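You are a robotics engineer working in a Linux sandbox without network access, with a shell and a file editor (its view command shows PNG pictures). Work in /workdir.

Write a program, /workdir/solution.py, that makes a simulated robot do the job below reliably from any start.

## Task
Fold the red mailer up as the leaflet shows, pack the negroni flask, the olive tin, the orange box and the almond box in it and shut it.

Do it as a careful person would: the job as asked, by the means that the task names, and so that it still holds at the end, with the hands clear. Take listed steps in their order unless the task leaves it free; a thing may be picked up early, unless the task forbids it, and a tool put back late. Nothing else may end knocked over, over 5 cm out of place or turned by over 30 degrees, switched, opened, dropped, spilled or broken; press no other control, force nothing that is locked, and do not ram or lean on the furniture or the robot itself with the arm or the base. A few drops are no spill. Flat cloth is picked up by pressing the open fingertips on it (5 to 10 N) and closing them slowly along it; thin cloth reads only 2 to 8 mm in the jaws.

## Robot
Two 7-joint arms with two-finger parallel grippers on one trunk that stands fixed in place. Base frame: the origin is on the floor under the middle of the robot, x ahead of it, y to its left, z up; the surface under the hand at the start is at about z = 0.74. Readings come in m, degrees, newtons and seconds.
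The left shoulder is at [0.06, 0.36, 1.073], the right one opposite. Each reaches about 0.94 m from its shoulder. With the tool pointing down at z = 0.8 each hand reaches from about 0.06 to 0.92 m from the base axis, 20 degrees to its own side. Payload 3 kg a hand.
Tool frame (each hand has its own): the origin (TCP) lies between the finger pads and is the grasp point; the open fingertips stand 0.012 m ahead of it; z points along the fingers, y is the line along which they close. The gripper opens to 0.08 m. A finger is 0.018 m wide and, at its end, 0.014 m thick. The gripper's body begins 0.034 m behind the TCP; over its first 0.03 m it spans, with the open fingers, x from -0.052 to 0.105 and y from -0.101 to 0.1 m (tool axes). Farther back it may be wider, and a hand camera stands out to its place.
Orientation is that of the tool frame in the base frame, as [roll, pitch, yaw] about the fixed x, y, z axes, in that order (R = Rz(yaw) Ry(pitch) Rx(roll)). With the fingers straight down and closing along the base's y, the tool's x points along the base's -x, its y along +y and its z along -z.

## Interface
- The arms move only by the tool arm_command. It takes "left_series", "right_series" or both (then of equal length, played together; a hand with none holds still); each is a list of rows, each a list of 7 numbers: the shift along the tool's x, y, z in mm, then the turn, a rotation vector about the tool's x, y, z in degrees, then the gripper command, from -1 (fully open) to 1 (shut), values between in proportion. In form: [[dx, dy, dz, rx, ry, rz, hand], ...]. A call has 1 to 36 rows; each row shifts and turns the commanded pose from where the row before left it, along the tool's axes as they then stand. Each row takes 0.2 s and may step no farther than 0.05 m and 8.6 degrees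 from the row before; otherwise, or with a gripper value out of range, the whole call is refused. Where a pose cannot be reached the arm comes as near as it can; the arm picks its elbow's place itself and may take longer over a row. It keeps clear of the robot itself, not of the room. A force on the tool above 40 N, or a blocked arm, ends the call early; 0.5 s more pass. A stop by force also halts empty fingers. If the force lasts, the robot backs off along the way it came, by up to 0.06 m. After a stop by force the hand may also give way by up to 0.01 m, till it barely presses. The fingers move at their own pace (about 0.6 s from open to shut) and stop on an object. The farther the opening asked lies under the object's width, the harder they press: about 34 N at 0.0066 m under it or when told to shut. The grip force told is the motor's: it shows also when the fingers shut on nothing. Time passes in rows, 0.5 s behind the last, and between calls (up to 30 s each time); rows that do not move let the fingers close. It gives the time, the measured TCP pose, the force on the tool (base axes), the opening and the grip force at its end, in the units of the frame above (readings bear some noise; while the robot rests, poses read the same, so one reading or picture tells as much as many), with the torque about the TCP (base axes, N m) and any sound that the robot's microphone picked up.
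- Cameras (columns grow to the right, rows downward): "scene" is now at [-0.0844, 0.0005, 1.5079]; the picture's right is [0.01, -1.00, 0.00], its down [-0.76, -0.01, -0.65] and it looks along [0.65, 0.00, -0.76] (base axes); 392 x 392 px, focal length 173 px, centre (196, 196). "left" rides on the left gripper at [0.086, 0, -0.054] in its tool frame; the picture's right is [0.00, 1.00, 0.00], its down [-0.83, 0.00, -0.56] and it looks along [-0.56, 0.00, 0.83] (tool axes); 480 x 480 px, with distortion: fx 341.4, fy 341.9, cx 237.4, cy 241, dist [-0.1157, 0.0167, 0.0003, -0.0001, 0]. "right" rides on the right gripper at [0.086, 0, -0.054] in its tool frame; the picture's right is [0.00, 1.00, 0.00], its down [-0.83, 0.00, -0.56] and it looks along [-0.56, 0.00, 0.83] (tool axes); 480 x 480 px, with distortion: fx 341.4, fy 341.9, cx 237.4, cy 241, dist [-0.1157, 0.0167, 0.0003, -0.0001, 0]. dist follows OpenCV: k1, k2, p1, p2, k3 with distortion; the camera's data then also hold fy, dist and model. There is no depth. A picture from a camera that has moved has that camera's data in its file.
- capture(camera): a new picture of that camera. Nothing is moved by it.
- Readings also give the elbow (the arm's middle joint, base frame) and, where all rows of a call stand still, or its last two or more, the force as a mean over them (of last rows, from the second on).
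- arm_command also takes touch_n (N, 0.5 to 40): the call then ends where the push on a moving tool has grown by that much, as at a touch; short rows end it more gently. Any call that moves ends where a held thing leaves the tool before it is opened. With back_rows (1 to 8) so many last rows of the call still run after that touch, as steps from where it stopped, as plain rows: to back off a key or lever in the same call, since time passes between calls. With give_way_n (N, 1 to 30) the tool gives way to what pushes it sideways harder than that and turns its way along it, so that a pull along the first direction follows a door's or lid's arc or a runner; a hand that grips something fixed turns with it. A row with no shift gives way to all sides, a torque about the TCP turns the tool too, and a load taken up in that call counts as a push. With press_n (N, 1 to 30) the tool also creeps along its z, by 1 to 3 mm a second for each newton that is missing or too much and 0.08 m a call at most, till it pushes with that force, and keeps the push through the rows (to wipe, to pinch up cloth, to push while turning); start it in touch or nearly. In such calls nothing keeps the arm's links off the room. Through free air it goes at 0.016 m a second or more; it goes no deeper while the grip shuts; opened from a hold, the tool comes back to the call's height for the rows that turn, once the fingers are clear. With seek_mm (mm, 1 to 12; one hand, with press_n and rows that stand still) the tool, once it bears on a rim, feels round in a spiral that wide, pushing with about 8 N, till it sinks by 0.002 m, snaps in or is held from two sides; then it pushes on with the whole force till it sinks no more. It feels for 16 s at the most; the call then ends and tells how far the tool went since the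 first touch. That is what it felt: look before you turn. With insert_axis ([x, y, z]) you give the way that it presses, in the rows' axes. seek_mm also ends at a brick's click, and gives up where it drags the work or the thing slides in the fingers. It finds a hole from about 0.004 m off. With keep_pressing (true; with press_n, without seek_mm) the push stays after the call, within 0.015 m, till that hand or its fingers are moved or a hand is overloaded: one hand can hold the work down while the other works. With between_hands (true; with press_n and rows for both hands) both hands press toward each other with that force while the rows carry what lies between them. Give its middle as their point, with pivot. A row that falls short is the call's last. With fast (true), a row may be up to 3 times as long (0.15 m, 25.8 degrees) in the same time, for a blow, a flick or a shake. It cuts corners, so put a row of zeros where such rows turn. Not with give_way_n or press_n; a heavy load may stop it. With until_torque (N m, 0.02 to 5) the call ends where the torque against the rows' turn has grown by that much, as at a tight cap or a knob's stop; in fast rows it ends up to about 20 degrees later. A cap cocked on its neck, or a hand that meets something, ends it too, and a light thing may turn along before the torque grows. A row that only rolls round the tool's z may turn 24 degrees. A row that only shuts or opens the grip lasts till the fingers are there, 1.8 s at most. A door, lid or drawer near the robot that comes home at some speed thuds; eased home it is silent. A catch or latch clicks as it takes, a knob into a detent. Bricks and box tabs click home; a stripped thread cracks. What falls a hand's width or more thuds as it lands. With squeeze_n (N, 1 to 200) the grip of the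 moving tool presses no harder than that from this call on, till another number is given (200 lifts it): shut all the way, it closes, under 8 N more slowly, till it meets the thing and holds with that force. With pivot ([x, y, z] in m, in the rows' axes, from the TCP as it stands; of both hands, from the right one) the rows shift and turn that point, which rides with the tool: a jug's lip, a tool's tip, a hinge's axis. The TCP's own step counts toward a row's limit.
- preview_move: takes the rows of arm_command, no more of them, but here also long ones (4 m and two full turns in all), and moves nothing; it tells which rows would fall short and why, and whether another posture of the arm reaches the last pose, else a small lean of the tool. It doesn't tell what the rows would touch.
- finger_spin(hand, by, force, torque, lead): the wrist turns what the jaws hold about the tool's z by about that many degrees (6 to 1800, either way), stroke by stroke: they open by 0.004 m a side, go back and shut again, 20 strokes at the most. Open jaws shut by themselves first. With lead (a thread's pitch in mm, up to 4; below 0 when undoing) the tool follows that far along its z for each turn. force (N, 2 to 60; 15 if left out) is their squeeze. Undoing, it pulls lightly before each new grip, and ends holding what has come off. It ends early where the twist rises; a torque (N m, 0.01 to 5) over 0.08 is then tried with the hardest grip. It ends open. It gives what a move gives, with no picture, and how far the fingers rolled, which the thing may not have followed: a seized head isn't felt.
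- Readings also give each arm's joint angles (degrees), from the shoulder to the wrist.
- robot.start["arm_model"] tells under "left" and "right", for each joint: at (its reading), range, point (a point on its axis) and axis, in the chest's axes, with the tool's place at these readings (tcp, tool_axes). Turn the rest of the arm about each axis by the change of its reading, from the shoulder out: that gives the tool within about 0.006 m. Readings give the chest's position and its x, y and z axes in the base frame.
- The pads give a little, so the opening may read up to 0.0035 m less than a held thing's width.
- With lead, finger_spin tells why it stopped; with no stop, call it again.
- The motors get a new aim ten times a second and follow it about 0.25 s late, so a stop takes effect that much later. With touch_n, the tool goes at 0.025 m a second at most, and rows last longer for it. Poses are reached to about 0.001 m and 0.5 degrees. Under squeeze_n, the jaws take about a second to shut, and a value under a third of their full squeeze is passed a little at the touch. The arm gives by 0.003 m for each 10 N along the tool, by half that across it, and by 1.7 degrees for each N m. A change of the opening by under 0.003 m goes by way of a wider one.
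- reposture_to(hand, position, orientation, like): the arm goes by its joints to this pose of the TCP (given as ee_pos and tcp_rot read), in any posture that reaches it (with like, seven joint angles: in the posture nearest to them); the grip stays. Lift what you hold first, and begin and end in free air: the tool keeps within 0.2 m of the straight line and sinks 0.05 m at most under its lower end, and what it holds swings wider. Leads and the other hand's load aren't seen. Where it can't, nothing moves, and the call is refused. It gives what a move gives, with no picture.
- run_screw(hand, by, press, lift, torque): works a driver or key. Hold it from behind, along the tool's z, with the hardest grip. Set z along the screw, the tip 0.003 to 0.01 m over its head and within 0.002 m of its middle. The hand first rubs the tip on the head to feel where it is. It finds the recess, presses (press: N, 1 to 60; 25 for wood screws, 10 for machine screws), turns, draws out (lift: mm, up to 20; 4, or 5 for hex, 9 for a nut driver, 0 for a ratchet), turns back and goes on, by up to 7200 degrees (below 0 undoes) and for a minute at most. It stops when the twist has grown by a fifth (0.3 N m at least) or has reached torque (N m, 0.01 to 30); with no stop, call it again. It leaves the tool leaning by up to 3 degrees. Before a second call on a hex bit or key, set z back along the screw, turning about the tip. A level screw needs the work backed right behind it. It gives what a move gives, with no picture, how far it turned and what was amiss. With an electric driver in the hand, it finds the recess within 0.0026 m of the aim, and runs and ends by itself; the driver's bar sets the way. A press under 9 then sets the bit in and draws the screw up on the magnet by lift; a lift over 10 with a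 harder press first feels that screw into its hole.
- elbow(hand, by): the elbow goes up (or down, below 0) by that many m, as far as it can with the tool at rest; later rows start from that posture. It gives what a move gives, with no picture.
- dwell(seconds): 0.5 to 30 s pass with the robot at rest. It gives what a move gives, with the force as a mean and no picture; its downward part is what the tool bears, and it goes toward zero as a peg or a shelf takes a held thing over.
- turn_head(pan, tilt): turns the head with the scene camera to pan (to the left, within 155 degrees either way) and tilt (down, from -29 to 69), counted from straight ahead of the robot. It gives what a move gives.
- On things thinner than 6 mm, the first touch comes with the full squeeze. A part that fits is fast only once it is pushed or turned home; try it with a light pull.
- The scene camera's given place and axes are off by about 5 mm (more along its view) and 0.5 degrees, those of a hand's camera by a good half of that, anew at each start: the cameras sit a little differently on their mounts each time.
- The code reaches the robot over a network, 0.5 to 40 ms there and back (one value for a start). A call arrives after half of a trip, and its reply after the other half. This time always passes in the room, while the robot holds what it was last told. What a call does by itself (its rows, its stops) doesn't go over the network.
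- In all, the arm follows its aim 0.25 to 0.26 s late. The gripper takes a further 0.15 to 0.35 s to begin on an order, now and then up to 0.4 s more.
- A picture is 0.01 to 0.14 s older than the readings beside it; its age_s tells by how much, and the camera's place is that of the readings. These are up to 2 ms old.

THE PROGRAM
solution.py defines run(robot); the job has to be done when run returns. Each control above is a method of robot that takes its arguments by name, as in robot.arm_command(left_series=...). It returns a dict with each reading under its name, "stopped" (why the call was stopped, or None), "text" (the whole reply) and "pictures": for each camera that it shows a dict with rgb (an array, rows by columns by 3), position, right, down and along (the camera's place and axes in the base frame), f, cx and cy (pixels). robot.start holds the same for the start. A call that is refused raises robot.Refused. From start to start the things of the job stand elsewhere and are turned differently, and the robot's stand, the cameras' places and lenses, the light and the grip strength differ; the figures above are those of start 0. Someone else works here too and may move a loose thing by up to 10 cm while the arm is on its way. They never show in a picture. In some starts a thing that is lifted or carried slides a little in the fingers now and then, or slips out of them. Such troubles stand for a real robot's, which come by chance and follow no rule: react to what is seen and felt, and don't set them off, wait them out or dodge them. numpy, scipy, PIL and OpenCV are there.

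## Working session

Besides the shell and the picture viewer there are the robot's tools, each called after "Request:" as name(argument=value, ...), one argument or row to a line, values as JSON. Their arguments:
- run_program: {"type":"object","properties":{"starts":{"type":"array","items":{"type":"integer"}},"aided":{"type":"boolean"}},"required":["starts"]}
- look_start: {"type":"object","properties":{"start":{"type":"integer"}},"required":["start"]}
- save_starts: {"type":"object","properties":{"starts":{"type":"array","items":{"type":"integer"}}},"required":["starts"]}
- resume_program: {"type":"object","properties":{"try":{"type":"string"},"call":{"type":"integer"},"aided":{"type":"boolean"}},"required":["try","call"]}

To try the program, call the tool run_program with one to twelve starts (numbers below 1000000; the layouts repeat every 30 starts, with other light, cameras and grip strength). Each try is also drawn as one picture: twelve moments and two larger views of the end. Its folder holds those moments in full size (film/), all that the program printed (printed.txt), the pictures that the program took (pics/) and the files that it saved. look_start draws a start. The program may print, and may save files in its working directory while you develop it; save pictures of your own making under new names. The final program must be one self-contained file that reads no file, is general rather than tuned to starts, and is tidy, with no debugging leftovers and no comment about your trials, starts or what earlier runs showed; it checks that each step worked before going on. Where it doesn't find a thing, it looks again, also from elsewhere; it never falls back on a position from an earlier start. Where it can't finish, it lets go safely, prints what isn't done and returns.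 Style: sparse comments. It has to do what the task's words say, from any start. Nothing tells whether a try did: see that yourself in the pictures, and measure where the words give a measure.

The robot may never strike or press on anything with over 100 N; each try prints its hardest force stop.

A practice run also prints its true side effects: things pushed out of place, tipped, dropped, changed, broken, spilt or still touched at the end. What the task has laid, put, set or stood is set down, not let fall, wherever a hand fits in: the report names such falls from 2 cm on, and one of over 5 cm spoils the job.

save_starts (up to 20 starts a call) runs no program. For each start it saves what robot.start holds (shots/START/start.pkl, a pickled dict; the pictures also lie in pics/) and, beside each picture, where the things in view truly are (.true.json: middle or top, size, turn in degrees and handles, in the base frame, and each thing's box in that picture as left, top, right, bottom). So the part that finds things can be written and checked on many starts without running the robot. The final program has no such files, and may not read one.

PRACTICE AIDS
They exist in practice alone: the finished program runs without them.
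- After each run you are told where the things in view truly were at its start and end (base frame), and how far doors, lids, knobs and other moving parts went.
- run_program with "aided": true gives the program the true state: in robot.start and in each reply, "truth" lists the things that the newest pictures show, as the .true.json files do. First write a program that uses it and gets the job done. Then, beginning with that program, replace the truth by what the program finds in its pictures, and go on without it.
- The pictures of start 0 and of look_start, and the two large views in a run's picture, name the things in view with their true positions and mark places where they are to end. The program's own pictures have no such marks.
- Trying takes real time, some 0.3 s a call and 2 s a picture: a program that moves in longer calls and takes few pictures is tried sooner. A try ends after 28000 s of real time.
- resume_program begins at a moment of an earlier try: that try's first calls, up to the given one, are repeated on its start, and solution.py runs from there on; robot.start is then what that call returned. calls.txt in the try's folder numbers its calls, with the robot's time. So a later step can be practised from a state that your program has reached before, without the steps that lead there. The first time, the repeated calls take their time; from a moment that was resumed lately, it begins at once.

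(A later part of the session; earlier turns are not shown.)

```bash
cd /workdir; sed -n 520,870p src/e_job.py
```

```text
        try:
            arms.move(left=[tilted(0, 0, 30), tilted(43, -8, 115)],
                      right=[at(*(under + [0, 50, 40]), R), at(*(under + [0, 50, 0]))])
            arms.wait(0.7)
            self.check_pinch("left")
            arms.go("right", at(*under))
        finally:
            arms.go("left", tilted(36, -10, 75), tilted(15, -8, 40), tilted(3, -2, 12), step=20, turn=4)
            arms.go("left", tilted(0, -1, 2), step=2.5)
        self.unpinch("left")

    def fold_back(self):
        arms, flat = self.arms, self.folds.get("back", 0) < 22

        def push_tuck(angle):
            """The finger slips outward meanwhile: pushed inward, the lid's crease would buckle."""
            return behind_flap((-40, 50), 90, angle, 203 + angle / 8, np.interp(angle, [35, 70], [55, 77]))

        def push_wall(angle):
            return behind_flap((-30, 50), 90, angle, np.interp(angle, [69, 90, 112], [125, 86, 53]),
                               np.interp(angle, [69, 125, 140], [77, 23, 18]))

        if flat:
            self.get_under_tuck()
        arms.go("left", at(-151, -22, 90, tool(180, 32), 30))
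        self.hold_flat("left", -151, -22, 180, 32, 30, 20)
        self.folds.pop("base", 0)
        if not flat:
            place, R, _ = under_tuck(20, 24)
            arms.go("right", at(*(place + [0, 50, 170]), R, 0), at(*(place + [0, 50, 0])), at(*place))
        arms.go("right", *[under_tuck(a, 26 - a / 8) for a in arc(20, 35, 3)])
        arms.go("right", *map(push_tuck, arc(35, 75, 3)))
        arms.go("right", push_tuck(69), push_wall(69), step=15)
        arms.go("right", *map(push_wall, arc(69, 142, 4)))
        if np.linalg.norm(arms.force("right")) < 2.5:
            raise Failed("the finger has missed the back wall")

        # The holding hand makes way for the lid's wing.
        self.ease_off("left", 15)
        self.hold_flat("left", -195, -22, 200, 20, 30, 12)
        arms.go("right", *PAUSE * 8, press_n=24)
        arms.go("right", *map(push_wall, arc(150, 69, 7)))
        self.ease_off("left")
        arms.move(left=[at(-190, -60, 110), at(-110, -90, 150, rx(12) @ tool(180), 40)],
                  right=[at(-40, 200, 290, tool(90, -12))])
        self.folds["front"] = 84
        self.locate(self.look(), "back", "front")

    # -------- the side walls

    def viewpoint(self, hand):
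        m = SIDE[hand]
        return at(m * 135, -100, 215, tool(mirrored(m, -20), 4), 0)

    def take_hold(self, hand):
        """That hand pinches the front wall and bears down, with the mailer at the work place."""
        arms, other = self.arms, OTHER[hand]
        if hand == "left":
            self.pinch_front(hand, -65, 27, 20)
            arms.go(other, at(*to_local(self.mailer, (430, -270, 240))))
            self.carry(hand, (np.clip(WORK_X, self.edge[0] + 100, self.edge[0] + 250), -10, -90))
        else:
            arms.go(hand, at(100, -50, 100, tool(0, 20), 40))
            self.pinch_front(hand, 60, 30, 20)
        arms.shift(hand, 0, 0, -4, step=2)
        arms.go(other, at(SIDE[other] * 260, -120, 215, tool(mirrored(SIDE[other], -50))), self.viewpoint(other))
        self.locate(self.look(other), None, "back")

    def fold_ears(self, hand):
        arms, m = self.arms, SIDE[hand]

        def reach(x, y, opening):
            return from_side(m, x, y, 27, 61, opening)

        arms.go(hand, from_side(m, 230, 0, 90, 61, 80))
        for end, astride, y, x in ((-1, -52, -4, 108), (1, 50, 12, 114)):
            arms.go(hand, reach(175, astride, 80), reach(135, astride, 80), step=30)
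            arms.go(hand, reach(135, y + 24 * end, 70), reach(132, y + 10 * end, 44), reach(122, y, 26),
                    reach(x, y, 26), *PAUSE, step=8)
            arms.go(hand, reach(165, y, 30))
        arms.go(hand, reach(165, 4, 70), *PAUSE, reach(134, 4, 70))
        arms.go(hand, reach(122, 3, 56), reach(108, 2, 40), reach(90, 2, 40), step=6)
        arms.go(hand, reach(70, 2, 54), *PAUSE, *PAUSE, step=5)
        arms.go(hand, reach(165, 0, 40), from_side(m, 230, 0, 90, 61, 0))
        views = self.look(hand)
        arms.go(hand, self.viewpoint(hand))
        self.locate(views + self.look(hand), hand + " ears", "back")
        if min(self.folds[hand + " front ear"], self.folds[hand + " back ear"]) < FOLDS[hand + " ears"][0]:
            raise Failed(f"the {hand} ears don't stay in")

    def raise_side(self, hand):
        """The holding hand tips the mailer, so that this one gets under the side flap."""
        arms, m, other = self.arms, SIDE[hand], OTHER[hand]
        place, R = arms.aim(other)
        grip = place + 4 * UP, R

        def front_at(angle, z):
            return turned(grip, (0, -59, 1.5), rx(90 - angle), z * UP)

        def push(angle):
            return behind_side(m, angle, 0, 40, np.interp(angle, [60, 90], [52, 40]),
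                               np.interp(angle, [35, 75], [180, 270]))

        tipped = turned(grip, (place[0], -59, 0), ry(-5 * m) @ rx(8), 20 * UP)
        arms.go(hand, from_side(m, 250, 0, 90, 52, 0))
        arms.move(**{hand: [from_side(m, 250, 0, 30, 52, 0), from_side(m, 245, 0, 14, 52, 0)],
                     other: [front_at(90, 0), tipped]}, step=20, turn=4)
        self.check_pinch(other)
        arms.go(hand, from_side(m, 205, 0, 14, 52, 0), step=20)
        arms.go(other, front_at(84, 0), front_at(84, -4), step=8, turn=3)
        arms.go(hand, *map(push, arc(8, 60, 6)))
        arms.go(other, front_at(90, -4), turn=2)
        arms.go(hand, *map(push, arc(60, 90, 6)))

    def roll_inner_wall(self, hand):
        """Pushed close to them, the first of the two creases at the top gives way alone."""
        arms, m = self.arms, SIDE[hand]
        arms.go(hand, *[behind_side(m, 90, angle, np.interp(angle, [0, 25], [36, 20]),
                                    np.interp(angle, [0, 30, 90], [40, 32, -3]), 270) for angle in arc(0, 89, 5)])
        arms.go(hand, at(90 * m, -5, 61), *PAUSE, astride_side(m, 65, 64, 0, 54), *PAUSE, step=5)

    def close_side(self, hand):
        arms, m, other = self.arms, SIDE[hand], OTHER[hand]

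        def nip(*pose):
            return astride_side(m, *pose)

        def at_wing(x, y, z):
            return from_side(-m, x, y, z, 58, 0)

        arms.go(hand, nip(54, 61, 12, 54), nip(53, 52, 10, 50), step=6)

        # The other hand sets the back wall upright, so that the inner wall clears its ear.
        arms.shift(other, 0, 0, 4, step=4)
        arms.go(other, jaws(40), *PAUSE)
        place, R = arms.aim(other)
        arms.go(other, at(*(place - 60 * R[:, 2])), at(-220 * m, -50, 130, tool(270, 30, mirrored(m, 180)), 0),
                at_wing(190, 60, 125), at_wing(175, 135, 125), at_wing(122, 135, 125))
        arms.go(other, at_wing(122, 100, 128), at_wing(122, 75, 128), step=9)
        arms.go(hand, nip(58, 39, 5, 44), nip(68, 29, 0, 33), nip(76, 21, 0, 25), step=4)
        arms.go(other, at_wing(122, 82, 128), *PAUSE, step=5)
        seated = self.squeeze_side(hand)
        arms.go(other, at_wing(122, 110, 128), at_wing(200, 110, 128), step=15)
        seated = seated or self.seat_tabs(hand)
        arms.go(hand, at(95 * m, -5, 22), step=4)
        arms.go(hand, jaws(40), *PAUSE, squeeze_n=200)
        arms.go(hand, at(95 * m, -5, 85))
        if not seated:
            raise Failed("the tabs don't click into their slots")

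    def squeeze_side(self, hand):
        """Closes the double wall, with a fresh grip where it sticks. Tells if the tabs clicked."""
        arms, x = self.arms, 95 * SIDE[hand]
        for _ in range(5):
            arms.go(hand, at(x, -5, 22, None, 0), *PAUSE * 3, step=2, squeeze_n=200)
            if arms.clicked() or arms.opening(hand) < 10.5:
                break
            arms.go(hand, jaws(arms.opening(hand) + 2), *PAUSE, at(x, -5, 20), step=2)
        return arms.clicked()

    def seat_tabs(self, hand):
        """Presses the double wall down till its tabs click into the base."""
        arms, x = self.arms, 95 * SIDE[hand]
        for squeeze, z in ((12, 8), (5, 6), (12, 6), (5, 4)):
            for way in (PAUSE * 2, [at(x, -5, 13), *PAUSE], [at(x, -5, z), *PAUSE]):
                arms.go(hand, *way, step=2, squeeze_n=squeeze)
                if arms.clicked():
                    return True
            arms.go(hand, at(x, -5, 19), step=4)
            arms.go(hand, at(x, -5, 22, None, 15), *PAUSE, step=1.5)
            if self.squeeze_side(hand):
                return True
        return False

    def fold_side(self, hand):
        m = SIDE[hand]
        outer, top, inner = (self.folds.get(f"{hand} {name}", 0) for name in ("outer", "top", "inner"))
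        self.take_hold(OTHER[hand])
        if outer < 20:
            self.fold_ears(hand)
        if top + inner < 70:
            self.raise_side(hand)
            self.roll_inner_wall(hand)
        else:
            self.arms.go(hand, astride_side(m, 110, 160, 42, 80), astride_side(m, 105, 95, 42, 80))
            self.arms.go(hand, astride_side(m, 42, 95, 42, 80), astride_side(m, 52, 72, 25, 56), step=6, turn=4)
        self.close_side(hand)
        self.folds.update(FOLDS[hand + " outer"][1][-1], front=88, back=87)
        self.look_at_box(None, "front", "back")

    def look_at_box(self, fold, *loose):
        arms = self.arms
        arms.frame = self.mailer
        for hand in HANDS:
            if arms.aim(hand)[0][1] > 0:
                arms.go(hand, at(SIDE[hand] * 220, -20, 160))
        arms.move(**{hand: [self.viewpoint(hand)] for hand in HANDS})
        self.locate(self.look(), fold, *loose)

    # -------- packing

    def lid_angle(self):
        """Counted from upright, with the back wall's lean taken into it."""
        return self.folds.get("lid", 0) + 1.5 * (self.folds["back"] - 90)

    def lay_in(self, hand, name, x, below):
        """Returns whether the hand let go of the thing on the mailer's floor or on the one below."""
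        arms, m, rest = self.arms, SIDE[hand], max(17, CARD + below + 7)
        arms.frame = self.mailer
        beside = at(m * 250, 0, 36, tool(270, 4))
        y = np.clip(-3 * self.lid_angle(), -30, 3)
        if not (self.bring(hand, name, beside, step=30)
                and self.bring(hand, name, at(m * 150, y, 82), at(x, y, 82), step=35)):
            return False
        arms.go(hand, at(x, 4, 76), at(x, 4, rest), step=5, touch_n=3, carrying=True)
        held = self.holds(hand, name)
        if held and arms.place(hand)[2] > rest + 14:
            if self.bring(hand, name, at(x, 4, 85), at(x, y, 85), at(m * 250, y, 85), beside, step=25):
                self.set_down(hand, 8, 70)
            return False
        arms.go(hand, jaws(THINGS[name][1] + 4), *PAUSE, *PAUSE)
        arms.go(hand, at(x, 0, 90), step=20)
        return held

    def pack_one(self, name, x, below):
        """Returns whether the thing is then in the mailer."""
        arms = self.arms
        hand = self.pick(name)
        laid = self.lay_in(hand, name, x, below)
        self.rise(hand, 90)
        arms.go(hand, at(x, -25, 150, tool(270), 50))
        seen = seen_packed(self.look(hand)[0], self.mailer, name)
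        arms.go(hand, at(SIDE[hand] * 250, -40, 130))
        if seen:
            return True
        self.look_at_box(None, "back")
        if laid:
            return bool(self.search_things([name]))
        self.find_again(name)
        return False

    def pack(self):
        self.arms.frame = self.mailer
        for hand, m in SIDE.items():
            self.arms.go(hand, at(m * 260, -40, 170, tool(270)))
        for name, x, below in PACKING:
            if name in self.things and not any(self.pack_one(name, x, below) for _ in range(4)):
                raise Failed(f"the {name} won't go in")
            self.things.pop(name, None)
        self.look_at_box(None, "back")

    # -------- the lid

    def fold_tuck(self):
        """Leaves the flap springy: pressing on the front wall, it is what keeps the lid shut."""
        arms = self.arms

        def at_wing(x, opening, z=130):
            return from_side(-1, x, 57.5, z, 75, opening)

        def bend(angle, above=0):
            out, y = lid_flap_grip(angle, 52)
            return at(-62, y, 173 + out + above, tool(0, 8), 52)

        arms.go("left", at(-220, -20, 160), at_wing(220, 52))
        arms.move(left=[at_wing(110, 52)], right=[at(150, 0, 255, tool(0), 52), bend(-30, 50)])
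        arms.go("left", at_wing(110, 12), jaws(0), *PAUSE * 2, at_wing(110, 0, 126.5))
        self.check_pinch("left")
        arms.go("right", bend(-30), *map(bend, arc(-30, 112, 6.5)))
        arms.go("right", *map(bend, arc(112, 40, 12)), bend(40, 45), at(200, -20, 250))
        arms.go("left", at_wing(110, 40), *PAUSE, at_wing(220, 40))
        self.look_at_box("tuck", "back")

    def fold_wing(self, hand):
        """The other hand holds the mailer down by its contents meanwhile."""
        arms, m, other = self.arms, SIDE[hand], OTHER[hand]

        def reach(x, y, opening=54):
            return from_side(m, x, y, 116, 70, opening)

        def bend(angle):
            out, y = lid_flap_grip(angle, 54)
            return reach(90 + out, y)

        arms.move(**{other: [at(-200 * m, -70, 150, tool(270, 25), 0), at(-34 * m, -45, 110), at(-34 * m, -15, 56)],
                     hand: [at(220 * m, -20, 160), reach(220, 30), reach(190, 124)]})
        arms.go(other, at(-34 * m, -15, 38), step=3, touch_n=4)
        arms.bear_down(other, 14, 5)
        arms.go(hand, reach(128, 124), reach(127, 118))
        arms.go(hand, *map(bend, arc(-27, 95, 7)))
        arms.go(hand, reach(56, 56), step=5)
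        arms.go(hand, reach(56, 56, 30), *PAUSE, jaws(0), *PAUSE, *PAUSE)
        doubled = arms.opening(hand) > 4.5
        arms.go(hand, reach(56, 56, 70), *PAUSE, reach(130, 56, 70), reach(220, 30, 70))
        self.ease_off(other, 12)
        arms.go(other, at(-34 * m, -45, 110), at(-200 * m, -70, 150))
        if not doubled:
            raise Failed(f"the lid's {hand} wing didn't fold")
        self.folds[hand + " wing"] = 93
        self.look_at_box(None, "back")

    def shut(self):
        """The right hand holds the mailer down by its side wall while the left one swings the lid."""
        arms, start = self.arms, np.clip(self.lid_angle(), -10, 52)
        place, R, _ = astride_tuck(start, 56, 2)

        def at_wall(x, z):
            return from_side(1, x, 10, z, 73, 0)

        def swing(begin, end, *grip):
            arms.bear_down("right", 11, 5)
            arms.go("left", astride_tuck(begin, *grip), *PAUSE * 2, step=5)
            return arms.go("left", *[astride_tuck(angle, *grip) for angle in arc(begin, end, 2.5)], touch_n=14)

        arms.move(left=[at(-160, -30, 235, R, 56), at(*(place + 60 * UP))],
                  right=[at(220, -20, 160), at_wall(220, 110), at_wall(115, 82)])
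        arms.move(left=[at(*(place + 45 * UP))], right=[at_wall(95, 80)], step=6)
        arms.go("right", at_wall(95, 66), step=2, touch_n=4)
        arms.bear_down("right", 11, 5)
        # The jaws stay narrow at first, lest the lid lag and the flap's edge get in between them.
        if not (arms.go("left", at(*place), step=5, touch_n=14) and swing(start, 52, 40, 0)
                and any(swing(52, 78, 50 - further, further) for further in (2, 6, 10))):
            raise Failed("the lid catches on its way down")
        arms.go("left", jaws(80), *PAUSE)
        arms.shift("left", 0, -8, -12, step=2)
        arms.bear_down("left", 14, 16)
        arms.shift("left", 0, -3, 0, step=1.5)
        home = arms.place("left")[2] < 56
        self.ease_off("left", 75)
        self.ease_off("right", 12)
        arms.go("right", from_side(1, 300, 0, 130, 80, 0))
        arms.go("left", at(-135, -65, 150), self.viewpoint("left"))
        if not home:
            raise Failed("the lid won't go down")
        self.folds["back"] = 90
        self.locate(self.look(), "lid")


def run(robot):
    job = Job(robot)
    steps = job.steps()
    for i, (_, action, fold) in enumerate(steps):
        try:
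            job.carry_out(action, fold)
        except (Failed, robot.Refused):
            print(f"Not done: {'; '.join(step[0] for step in steps[i:])}.")
            return
    print("The mailer is folded, packed and shut.")
```

```bash
cd /workdir; cat src/d_arms.py; sed -n 1,95p src/b_shapes.py; python3 dev/ends.py 114
```

```text
# ---------------------------------------------------------------- arms

TIP = 12.0
REACH = 775
DOWN = np.diag([-1.0, 1.0, -1.0])
UP = np.array([0.0, 0.0, 1.0])
OTHER = {"left": "right", "right": "left"}


def shoulder(hand):
    return np.array([60.0, -360.0 * SIDE[hand], 0.0])


def stretch(hand, station):
    """The wrist's distance from the shoulder."""
    place, R, _ = station
    return np.linalg.norm(place - 210 * R[:, 2] - shoulder(hand) - 333 * UP)


def tool(azimuth, lean=0, toward=None):
    """Fingers down and the camera out toward azimuth; the hand then leans that or another way."""
    toward = azimuth if toward is None else toward
    return rz(toward) @ ry(lean) @ rz(-toward) @ rz(azimuth + 180) @ DOWN


def at(x, y, z, orientation=None, opening=None):
    return np.array([x, y, z], float), orientation, opening


def jaws(opening):
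    return None, None, opening


PAUSE = [jaws(None)] * 2


def lean_and_azimuth(hand, R):
    """Splits an orientation so that blending two of them keeps the wrist within its range."""
    axis = np.array([R[1, 2], -R[0, 2], 0])
    sine = np.linalg.norm(axis)
    lean = axis * np.degrees(np.arctan2(sine, -R[2, 2])) / max(sine, 1e-9)
    x = turning(-lean) @ R[:, 0]
    middle = 180 + 60 * SIDE[hand]
    return np.array([*lean[:2], wrap(np.degrees(np.arctan2(x[1], x[0])) - middle) + middle])


def row_between(start, end):
    (p0, R0, _), (p1, R1, opening) = start, end
    shift = R0.T @ (p1 - TIP * R1[:, 2] - p0 + TIP * R0[:, 2])
    turn = np.degrees(Rotation.from_matrix(R0.T @ R1).as_rotvec())
    return [float(v) for v in (*shift, *turn, np.clip(1 - opening / 40, -1, 1))]


def rows_along(start, path):
    return [row_between(a, b) for a, b in zip([start] + path, path)]


class Arms:
    """Moves the hands through stations (place, orientation, opening), given in self.frame."""

    def __init__(self, robot):
        self.robot, self.state, self.frame = robot, robot.start, ROOM
        self.aims = {hand: (*self.measured(hand), 80) for hand in HANDS}

    def measured(self, hand):
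        R = Rotation.from_euler("xyz", self.state[hand + "_tcp_rot"], degrees=True).as_matrix()
        return np.array(self.state[hand + "_ee_pos"]) * 1000 - TABLE_Z * UP + TIP * R[:, 2], R

    def aim(self, hand):
        place, R, _ = self.aims[hand]
        return to_local(self.frame, place), rz(-self.frame[2]) @ R

    def place(self, hand):
        return to_local(self.frame, self.measured(hand)[0])

    def force(self, hand):
        return rz(-self.frame[2]) @ self.state[hand + "_contact_force"]

    def opening(self, hand):
        return self.state[hand + "_grip_width"] * 1000

    def clicked(self):
        return any(line.startswith("heard") and "click" in line
                   for line in self.state["text"].splitlines())

    def unloaded(self, hand):
        """The measured pose, less how far the arm gives under its load."""
        place, R = self.measured(hand)
        return place - R @ ([0.15, 0.15, 0.3] * (R.T @ self.state[hand + "_contact_force"])), R

    def renew_aim(self, hand, loaded=True):
        self.aims[hand] = (*(self.unloaded(hand) if loaded else self.measured(hand)), self.aims[hand][2])

    def in_room(self, hand, way):
        place, R, opening = self.aims[hand]
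        stations = []
        for new_place, new_R, new_opening in way:
            place = place if new_place is None else to_room(self.frame, new_place)
            R = R if new_R is None else rz(self.frame[2]) @ new_R
            opening = opening if new_opening is None else new_opening
            stations.append((place, R, opening))
        return stations

    def path(self, hand, stations, step, turn):
        path, start = [], self.aims[hand]
        for end in stations:
            a, b = lean_and_azimuth(hand, start[1]), lean_and_azimuth(hand, end[1])
            fewest = max(np.linalg.norm(end[0] - start[0]) / step, np.linalg.norm(b - a) / turn)
            for n in itertools.count(max(1, int(np.ceil(fewest - 1e-3)))):
                blend = [(start[0] + (end[0] - start[0]) * t, a + (b - a) * t)
                         for t in np.arange(1, n + 1) / n]
                piece = [(p, turning([c[0], c[1], 0]) @ tool(c[2]), end[2]) for p, c in blend]
                sizes = np.linalg.norm(np.array(rows_along(start, piece))[:, :6].reshape(n, 2, 3), axis=2)
                if (sizes < [49.5, 8.5]).all():
                    break
            path += piece
            start = end
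        return path

    def move(self, left=(), right=(), step=40, turn=8, carrying=False, **options):
        """Returns False where it ends early: at a touch, or when what it carries is lost."""
        ways = {hand: self.in_room(hand, way) for hand, way in zip(HANDS, (left, right)) if len(way)}
        moving = list(ways)
        loads = {hand: self.force(hand)[2] for hand in HANDS if hand not in moving and self.force(hand)[2] > 5}
        while ways:
            paths = {hand: self.path(hand, way, step, turn) for hand, way in ways.items()}
            length = max(map(len, paths.values()))
            paths = {hand: path + path[-1:] * (length - len(path)) for hand, path in paths.items()}
            done = min(length, 36)
            series = {hand + "_series": rows_along(self.aims[hand], path[:done])
                      for hand, path in paths.items()}
            self.state = self.robot.arm_command(**series, **options)
            self.aims.update({hand: path[done - 1] for hand, path in paths.items()})
            stopped = self.state["stopped"]
            if stopped:
                touched, lost = "as much as was asked" in stopped, "left the tool" in stopped
                if touched or lost:
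                    for hand in paths:
                        self.renew_aim(hand)
                    if touched or carrying:
                        return False
                else:
                    self.get_over(stopped, loads)
                done = min(int(re.search(r"\d+", stopped)[0]), length - 1)
            ways = {hand: path[done:] for hand, path in paths.items() if path[done:]}
        for hand in moving:
            if "press_n" in options:
                self.renew_aim(hand)
            elif np.linalg.norm(self.unloaded(hand)[0] - self.aims[hand][0]) > 15:
                self.renew_aim(hand)
                raise Failed(f"the {hand} hand fell short of its aim")
            elif (np.linalg.norm(self.force(hand)) < 1.6
                  and np.linalg.norm(self.state[hand + "_moment"]) < 0.08):
                self.renew_aim(hand, loaded=False)
        return True

    def get_over(self, stop, loads):
        """A hand that holds the work down presses again after one jolt. Any other stop is a failure."""
        before = {hand: self.aim(hand)[0] for hand in HANDS}
        for hand in HANDS:
            self.renew_aim(hand)
        hand = next((hand for hand in loads if f"({hand} hand): the force" in stop), None)
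        if hand is None or np.linalg.norm(self.force(OTHER[hand])) > 25:
            raise Failed(stop)
        self.go(hand, at(*before[hand]), step=1.6)
        self.bear_down(hand, loads.pop(hand), 3)

    def go(self, hand, *way, **options):
        return self.move(**{hand: way}, **options)

    def shift(self, hand, x, y, z, **options):
        return self.go(hand, at(*(self.aim(hand)[0] + [x, y, z])), **options)

    def reposture(self, hand, station):
        """Goes there by the joints, into a posture with the elbow up and the wrist straight."""
        place, R, _ = self.in_room(hand, [station])[0]
        tcp = place - TIP * R[:, 2] + TABLE_Z * UP
        swing = SIDE[hand] * np.degrees(np.arctan2(*(tcp - shoulder(hand))[1::-1]))
        roll = np.clip(swing - SIDE[hand] * (lean_and_azimuth(hand, R)[2] - 180), -209, 119)
        self.state = self.robot.reposture_to(
            hand=hand, position=(tcp / 1000).tolist(),
            orientation=Rotation.from_matrix(R).as_euler("xyz", degrees=True).tolist(),
            like=[float(v) for v in (swing, 30, 0, 125, 0, 40, roll)])
        self.renew_aim(hand, loaded=False)
        if self.state["stopped"]:
            raise Failed(self.state["stopped"])

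    def bear_down(self, hand, force, most):
        """Lowers the hand, by most mm at the most, till it presses with that force."""
        while most > 0 and self.force(hand)[2] < force - 1:
            sink = np.clip((force - self.force(hand)[2]) / 3.2, 0.5, min(3, max(most, 0.5)))
            self.go(hand, at(*(self.aim(hand)[0] - sink * UP)), jaws(None))
            most -= sink

    def wait(self, seconds):
        self.state = self.robot.dwell(seconds=seconds)


# ---------------------------------------------------------------- shapes

CARD = 3.0
MIDDLE = np.array([0.0, 55.0, 0.0])  # of the flat blank

# length, width, height
THINGS = {
    "negroni flask": (95, 44, 19),
    "olive tin": (70, 46, 19),
    "orange box": (70, 46, 18),
    "almond box": (68, 44, 20),
}


def rectangle(x0, x1, y0, y1):
    return [(x0, y0), (x1, y0), (x1, y1), (x0, y1)]


def mailer_panels():
    """name: (parent, a point of the crease, the way it extends from there, outline)"""
    tuck = [(81.5, 232), (81.5, 263), (79, 273), (71.5, 280.3), (61.5, 283)]
    ear = [(95, 62), (148.6, 62), (148.6, 99), (125, 113.5), (95, 113.5)]
    wing = [(87, 119.5), (100, 123.7), (110, 131.3), (120, 142.7), (128, 154), (135.5, 168),
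            (135.5, 207), (87, 224)]
    panels = {
        "base": (None, (0, 59), (0, -1), rectangle(-98.3, 98.3, -59, 59)),
        "front": ("base", (0, -59), (0, -1), rectangle(-95, 95, -117, -59)),
        "back": ("base", (0, 59), (0, 1), rectangle(-95, 95, 59, 117.7)),
        "lid": ("back", (0, 117.7), (0, 1), rectangle(-87, 87, 117.7, 232)),
        "tuck": ("lid", (0, 232), (0, 1), tuck + [(-x, y) for x, y in tuck[::-1]]),
    }
    for hand, m in SIDE.items():
        for name, parent, crease, outline in (
            ("front ear", "front", 95, [(x, -y) for x, y in ear]),
            ("back ear", "back", 95, ear),
            ("wing", "lid", 87, wing),
            ("outer", "base", 98.3, rectangle(98.3, 157.5, -59, 59)),
            ("top", hand + " outer", 157.5, rectangle(157.5, 164, -56, 56)),
            ("inner", hand + " top", 164, [(164, -56), (219.5, -52), (219.5, 52), (164, 56)]),
        ):
            panels[f"{hand} {name}"] = (parent, (m * crease, 0), (m, 0),
                                        [(m * x, y) for x, y in outline])
    return panels


def fold_states():
    """For each fold the angle from which it counts as made, and the states that a go at it can leave."""
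    def states(names, *rows):
        return [dict(zip(names, row)) for row in rows]

    folds = {
        "front": (75, states(("front", "left front ear", "right front ear"), (0, 0, 0), (40, 0, 0), (85, -24, -24))),
        "back": (65, states(("back", "left back ear", "right back ear"), (0, 0, 0), (40, 0, 0), (82, -12, -12))),
        "tuck": (35, states(("tuck",), (0,), (55,))),
        "lid": (85, states(("lid", "tuck"), (0, 55), (35, 60), (65, 95), (90, 90))),
    }
    folds["back"][1].append({"base": 18, "back": 18})  # tipped over onto the lid
    for hand in HANDS:
        side = [f"{hand} {name}" for name in ("front ear", "back ear", "outer", "top", "inner")]
        ears = [(front, back, 0, 0, 0) for front in (-22, 80) for back in (-10, 80)]
        folds[hand + " ears"] = (55, states(side[:2], *ears))
        walls = [(80, 80, 48, 0, 0), (82, 82, 50, 45, 65), (90, 90, 90, 81, 98)]
        folds[hand + " outer"] = (80, states(side, *ears, *walls))
    return folds


PANELS = mailer_panels()
FOLDS = fold_states()


def prism(outline, z0, z1):
    return np.array([(x, y, z) for z in (z0, z1) for x, y in outline], float)


def mailer_solids(pose, folds):
    placed, solids = {None: (rz(pose[2]), np.array([pose[0], pose[1], 0]))}, []
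    for name, (parent, crease, way, outline) in PANELS.items():
        R, t = placed[parent]
        if folds.get(name):
            Q = turning(np.array([way[1], -way[0], 0]) * folds[name])
            c = np.array([*crease, CARD / 2])
            R, t = R @ Q, t + R @ (c - Q @ c)
        placed[name] = R, t
        solids.append(prism(outline, 0, CARD) @ R.T + t)
    return solids


def thing_corners(name):
    length, width, height = THINGS[name]
    if name != "negroni flask":
        return prism(rectangle(-length / 2, length / 2, -width / 2, width / 2), 0, height)
    return np.vstack([prism(rectangle(-length / 2, 27, -width / 2, width / 2), 2, height - 2),
                      prism(rectangle(35, length / 2, -7, 7), 5, height - 5)])
```

View /workdir/dev/v.png

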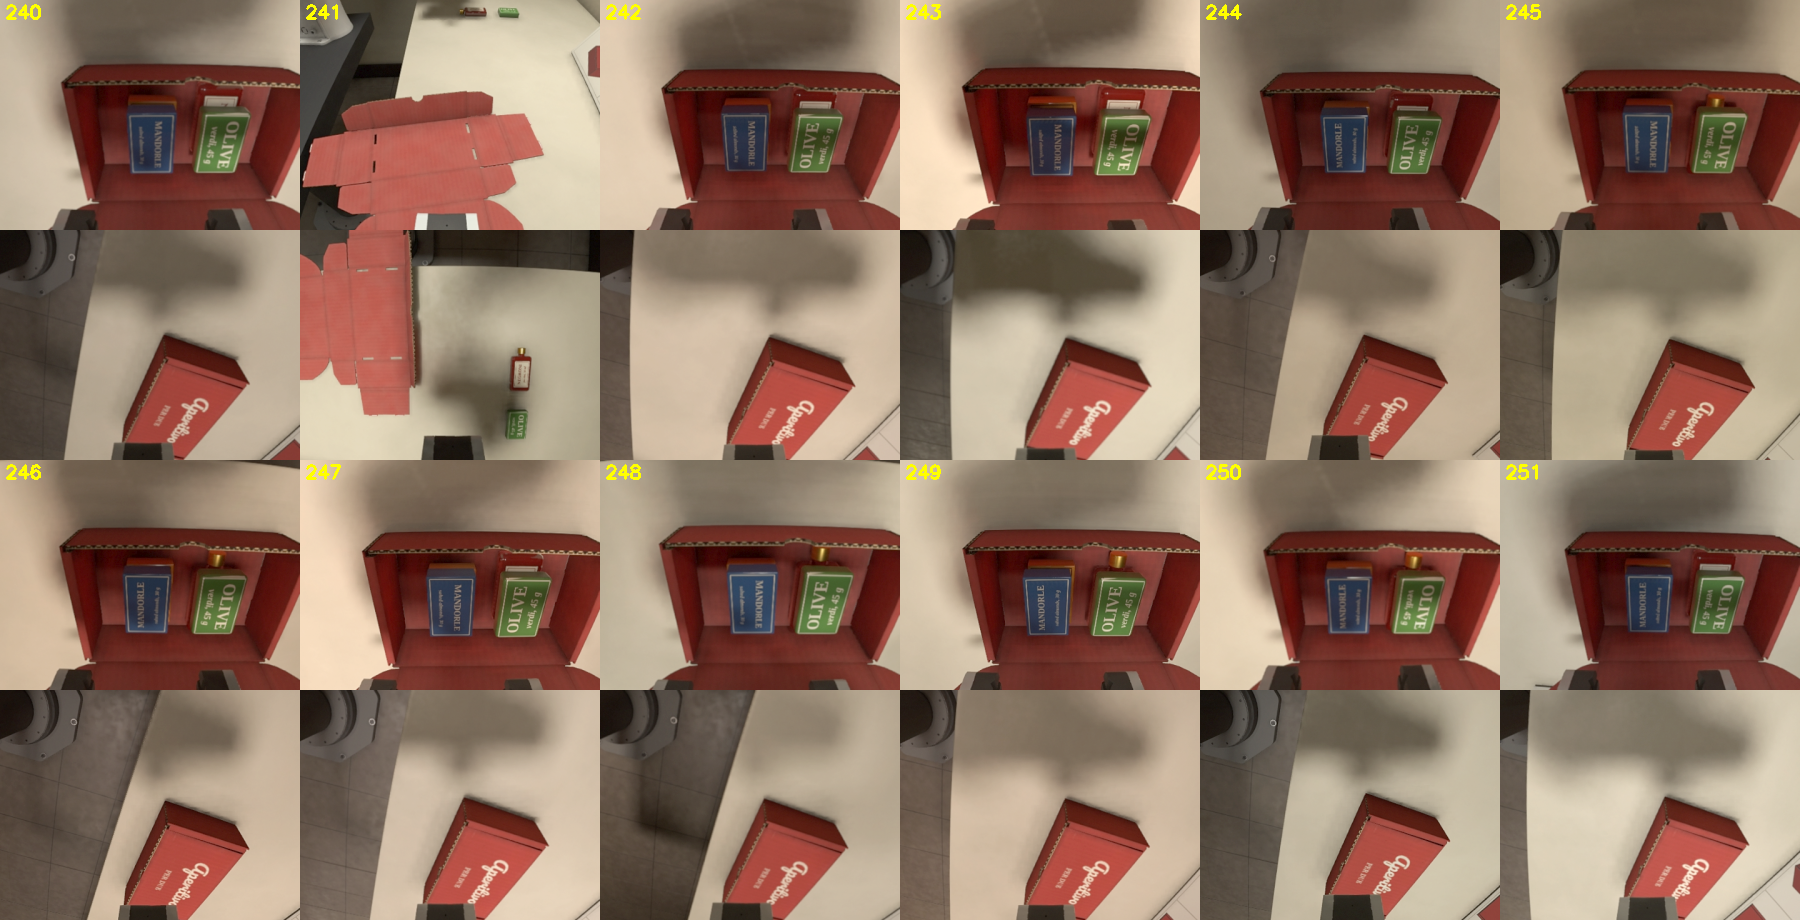

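```bash
cd /workdir; cat dev/hook.py; cat dev/b; ls runs | tail -8; ls runs/118*; for d in runs/118*/*; do echo $d; grep -n "fold_front\|locate\|JOLT\|Trouble" $d/trace.txt | cut -c1-220 | head -50; done 2>/dev/null | head -150
```

```text
# ======== DEV HOOK
import pickle, sys, time
np.set_printoptions(suppress=True, linewidth=250)
_H=dict(n=0,saves={},job=None,truth=None,t0=time.time())
def _log(*a):
    with open('trace.txt','a') as f: f.write(re.sub(r'\[ ','[',re.sub(r' +',' ',' '.join(str(x) for x in a)))+'\n')
def _T():
    return {t['name'].replace('red mailer ',''):t for t in _H['truth'] or []}
def _where():
    f=sys._getframe(); out=[]
    while f:
        if isinstance(f.f_locals.get('self'),Job) and f.f_code.co_name[0] not in '_<': out.append(f'{f.f_code.co_name}:{f.f_lineno}')
        f=f.f_back
    return '<'.join(out[:2]) if out and out[0].split(':')[0] in ('hold_flat','ease_off','rise','set_down','bring') else out[0] if out else '-'
class _Robot:
    def __init__(s,r): s.r=r; s.start=r.start; s.Refused=r.Refused; _H['truth']=r.start.get('truth')
    def __getattr__(s,name):
        def call(**k):
            q=getattr(s.r,name)(**k); _H['n']+=1; _H['truth']=q.get('truth') or _H['truth']; job=_H['job']
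            if name in ('capture','preview_move'): return q
            A=job.arms; old=A.state; A.state=q; T=_T(); m=T.get('red mailer'); ab=lambda n:''.join(w[0] for w in n.split())
            hs=[h for h in HANDS if h+'_series' in k or k.get('hand')==h or np.linalg.norm(A.force(h))>3]
            t=' '.join(f"{h[0].upper()}{np.round(A.place(h)).astype(int)}F{np.round(A.force(h)).astype(int)}w{A.opening(h):.0f}" for h in hs)
            b=f"box{np.round(to_local(A.frame,np.array(m['centre'])*1000-[0,0,741])).astype(int)}{wrap(m['yaw']-A.frame[2]):+.0f}t{m['tilt']}" if m else ''
            a=' '.join(f"{ab(n)}={t['now']:.0f}" for n,t in sorted(T.items()) if 'now' in t and abs(t['now']-_H.setdefault('ang',{}).get(n,0))>2.5 and not _H['ang'].update({n:t['now']}))
            for n_ in THINGS:
                if n_ in T:
                    c=np.array(T[n_]['centre'])*1000-[0,0,740]
                    for h in hs:
                        p_,R_=A.measured(h)
                        if np.linalg.norm(c-p_)<40 and A.opening(h)<60: a+=f" {n_[:3]}{np.round((c-p_)@R_).astype(int)}t{T[n_]['tilt']}"
            if _where().startswith('seatX') and all(hs[-1 if 'right_series' in k else 0]+n in T for n in (' outer wall',' wall top',' inner wall')):
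                h=hs[-1 if 'right_series' in k else 0]; o,tp,i=[T[h+n]['now'] for n in (' outer wall',' wall top',' inner wall')]
                tab=np.array([98.3,1.5,0])+59.2*heading(o)+6.5*heading(o+tp)+60*heading(o+tp+i)
                a+=f" <{o} {tp} {i} tab {tab[0]:.2f} {tab[1]:.2f} w{A.opening(h):.2f} g{q[h+'_grasp_force']:.0f} fw{T.get('front wall',{}).get('now')} bw{T.get('back wall',{}).get('now')}>"
            _log(_H['n'],_where(),t,b,a,*[l for l in q['text'].split('\n') if l.startswith('heard') or 'short' in l],('STOP '+q['stopped'][:90]) if q['stopped'] and 'as much' not in q['stopped'] else '')
            with open('joints.txt','a') as f: f.write(f"{_H['n']} {q['clock']:.0f}s {np.round(q['left_joint angles']).astype(int)} {np.round(q['right_joint angles']).astype(int)}\n")
            A.state=old; return q
        return call
_vinit=View.__init__
def _vi(s,hand,picture,opening,white=None):
    _vinit(s,hand,picture,opening,white); s.opening=opening; s.key=[float(x) for x in picture['position']]
View.__init__=_vi
def _ev(kind,views,**k):
    with open('events.pkl','ab') as f: pickle.dump(dict(kind=kind,n=_H['n'],views=[(v.hand,v.key,v.opening,v.white,v.mount.copy()) for v in views],truth=_T(),**k),f)
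_fit=fit_mailer
def _err(pose):
    m=_T().get('red mailer')
    return f"err{np.round(to_local(pose,np.array(m['centre'])*1000-[0,0,741])[:2],1)}{wrap(m['yaw']-pose[2]):+.1f}" if m else np.round(pose,1)
def fit_mailer(views,pose,folds,loose=(),**k):
    r=_fit(views,pose,folds,loose,**k)
    if _H.get('qs') is not None: _H['qs'].append(round(100*r[2])); return r
    _log('  FIT',_H['n'],f'q={r[2]:.2f}',_err(r[0]),np.round(np.r_[views[0].mount,views[-1].mount],1) if k.get('calibrate') else '')
    _ev('fit',views,pose=pose,folds=dict(folds),loose=loose,r=r,k=k)
    return r
_loc=Job.locate
def _locate(self,views,fold,*loose):
    _H['qs']=[]; _ev('loc',views,pose=self.mailer,folds=dict(self.folds),fold=fold,loose=loose); n=len(FOLDS[fold][1]) if fold else 1
    try: _loc(self,views,fold,*loose)
    finally:
        names=[*loose,*(FOLDS[fold][1][0] if fold else [])]; ab=lambda n:''.join(w[0] for w in n.split())
        _log('  LOC',_H['n'],fold,_H['qs'][-n:],f"n={len(_H['qs'])//n}",_err(self.mailer),' '.join(f"{ab(k)}={self.folds.get(k,0):.0f}" for k in names)); _H['qs']=None
Job.locate=_locate
_find=find_thing
def find_thing(views,name,*a):
    r=_find(views,name,*a); t=_T().get(name); _ev('find',views,name=name,a=a,r=r)
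    _log('  FIND',_H['n'],name,None if r is None else np.round(r),f"true {np.round(np.array(t['centre'])*1000-[0,0,740])} {t['yaw']} t{t['tilt']}" if t else ''); return r
_sp=seen_packed
def seen_packed(view,mailer,name):
    pixels = view.project(to_room(mailer, ground(np.arange(-84, 85, 2), np.arange(-46, 53, 2), 30)))
    tints = np.stack([sample(view.yellow, pixels), sample(view.pink, pixels)], -1)
    nearest = np.linalg.norm(tints[..., None, :] - list(TINTS_INSIDE.values()), axis=-1).argmin(-1)
    _ev('packed',[view],mailer=mailer,name=name); _log('  PACKED',_H['n'],name,4*np.bincount(nearest.ravel(),minlength=5)[1:]); return _sp(view,mailer,name)
def _save(job,i):
    _H['saves'][i]=pickle.loads(pickle.dumps(dict(n=_H['n'],job={k:v for k,v in job.__dict__.items() if k not in('robot','arms')},aims=job.arms.aims,frame=job.arms.frame)))
    pickle.dump(_H['saves'],open('state.pkl','wb'))
def run(robot):
    robot=_Robot(robot); job=_H['job']=Job(robot); first=0
    if RESUME:
        first,s=pickle.loads(bytes.fromhex(RESUME)); job.__dict__.update(s['job']); job.arms.aims=s['aims']; job.arms.frame=s['frame']; _H['n']=s['n']
    _lg=Job.let_go
    def lg(self):
        _log('== LET GO',repr(sys.exc_info()[1])); robot.capture(camera='scene'); _lg(self)
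    Job.let_go=lg
    for i,(name,step,fold) in list(enumerate(job.steps()))[first:LAST+1]:
        if SCENE and i>1: robot.capture(camera='scene')
        _save(job,i); _log('== STEP',i,name,'call',_H['n'],f"real {time.time()-_H['t0']:.0f}s robot {job.arms.state['clock']:.0f}s")
        try: job.carry_out(step,fold)
        except (Failed,robot.Refused) as e:
            _log('== FAILED',e); print('FAILED',name,e); robot.capture(camera='scene'); job.look(); return
    _save(job,LAST+1); _log('== DONE call',_H['n'],f"real {time.time()-_H['t0']:.0f}s robot {job.arms.state['clock']:.0f}s")
#!/bin/bash
# b [last step] [run step]   builds the dev solution; "b final" builds the plain one
cd /workdir; cat src/[a-e]_*.py > solution.py
[ "$1" = final ] && exit
cat dev/hook.py >> solution.py
echo "LAST=${1:-99}; SCENE=${SCENE:-1}; RESUME=None" >> solution.py
if [ -n "$2" ]; then python3 -c "
import pickle,glob,sys
s=pickle.load(open(glob.glob('runs/$2*/state.pkl')[0],'rb'))[$3]; print('resume at call',s['n'],file=sys.stderr)
print('RESUME=%r'%pickle.dumps(($3,s)).hex())" >> solution.py; fi
[ -n "$EXP" ] && cat $EXP >> solution.py
python3 -c "exec(open('solution.py').read())"
114_start250
114_start251
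115_start241
116_start241
117_start241
118_start167
118_start172
118_start241
runs/118_start167:
calls.txt
events.pkl
film
film.png
joints.txt
pics
printed.txt
solution.py
state.pkl
trace.txt

runs/118_start172:
calls.txt
events.pkl
film
film.png
joints.txt
pics
printed.txt
solution.py
state.pkl
trace.txt

runs/118_start241:
calls.txt
events.pkl
film
film.png
joints.txt
pics
printed.txt
solution.py
state.pkl
trace.txt
runs/118_start167/calls.txt
runs/118_start167/events.pkl
runs/118_start167/film
runs/118_start167/film.png
runs/118_start167/joints.txt
runs/118_start167/pics
runs/118_start167/printed.txt
runs/118_start167/solution.py
runs/118_start167/state.pkl
runs/118_start167/trace.txt
runs/118_start172/calls.txt
runs/118_start172/events.pkl
runs/118_start172/film
runs/118_start172/film.png
runs/118_start172/joints.txt
runs/118_start172/pics
runs/118_start172/printed.txt
runs/118_start172/solution.py
runs/118_start172/state.pkl
runs/118_start172/trace.txt
runs/118_start241/calls.txt
runs/118_start241/events.pkl
runs/118_start241/film
runs/118_start241/film.png
runs/118_start241/joints.txt
runs/118_start241/pics
runs/118_start241/printed.txt
runs/118_start241/solution.py
runs/118_start241/state.pkl
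runs/118_start241/trace.txt
```

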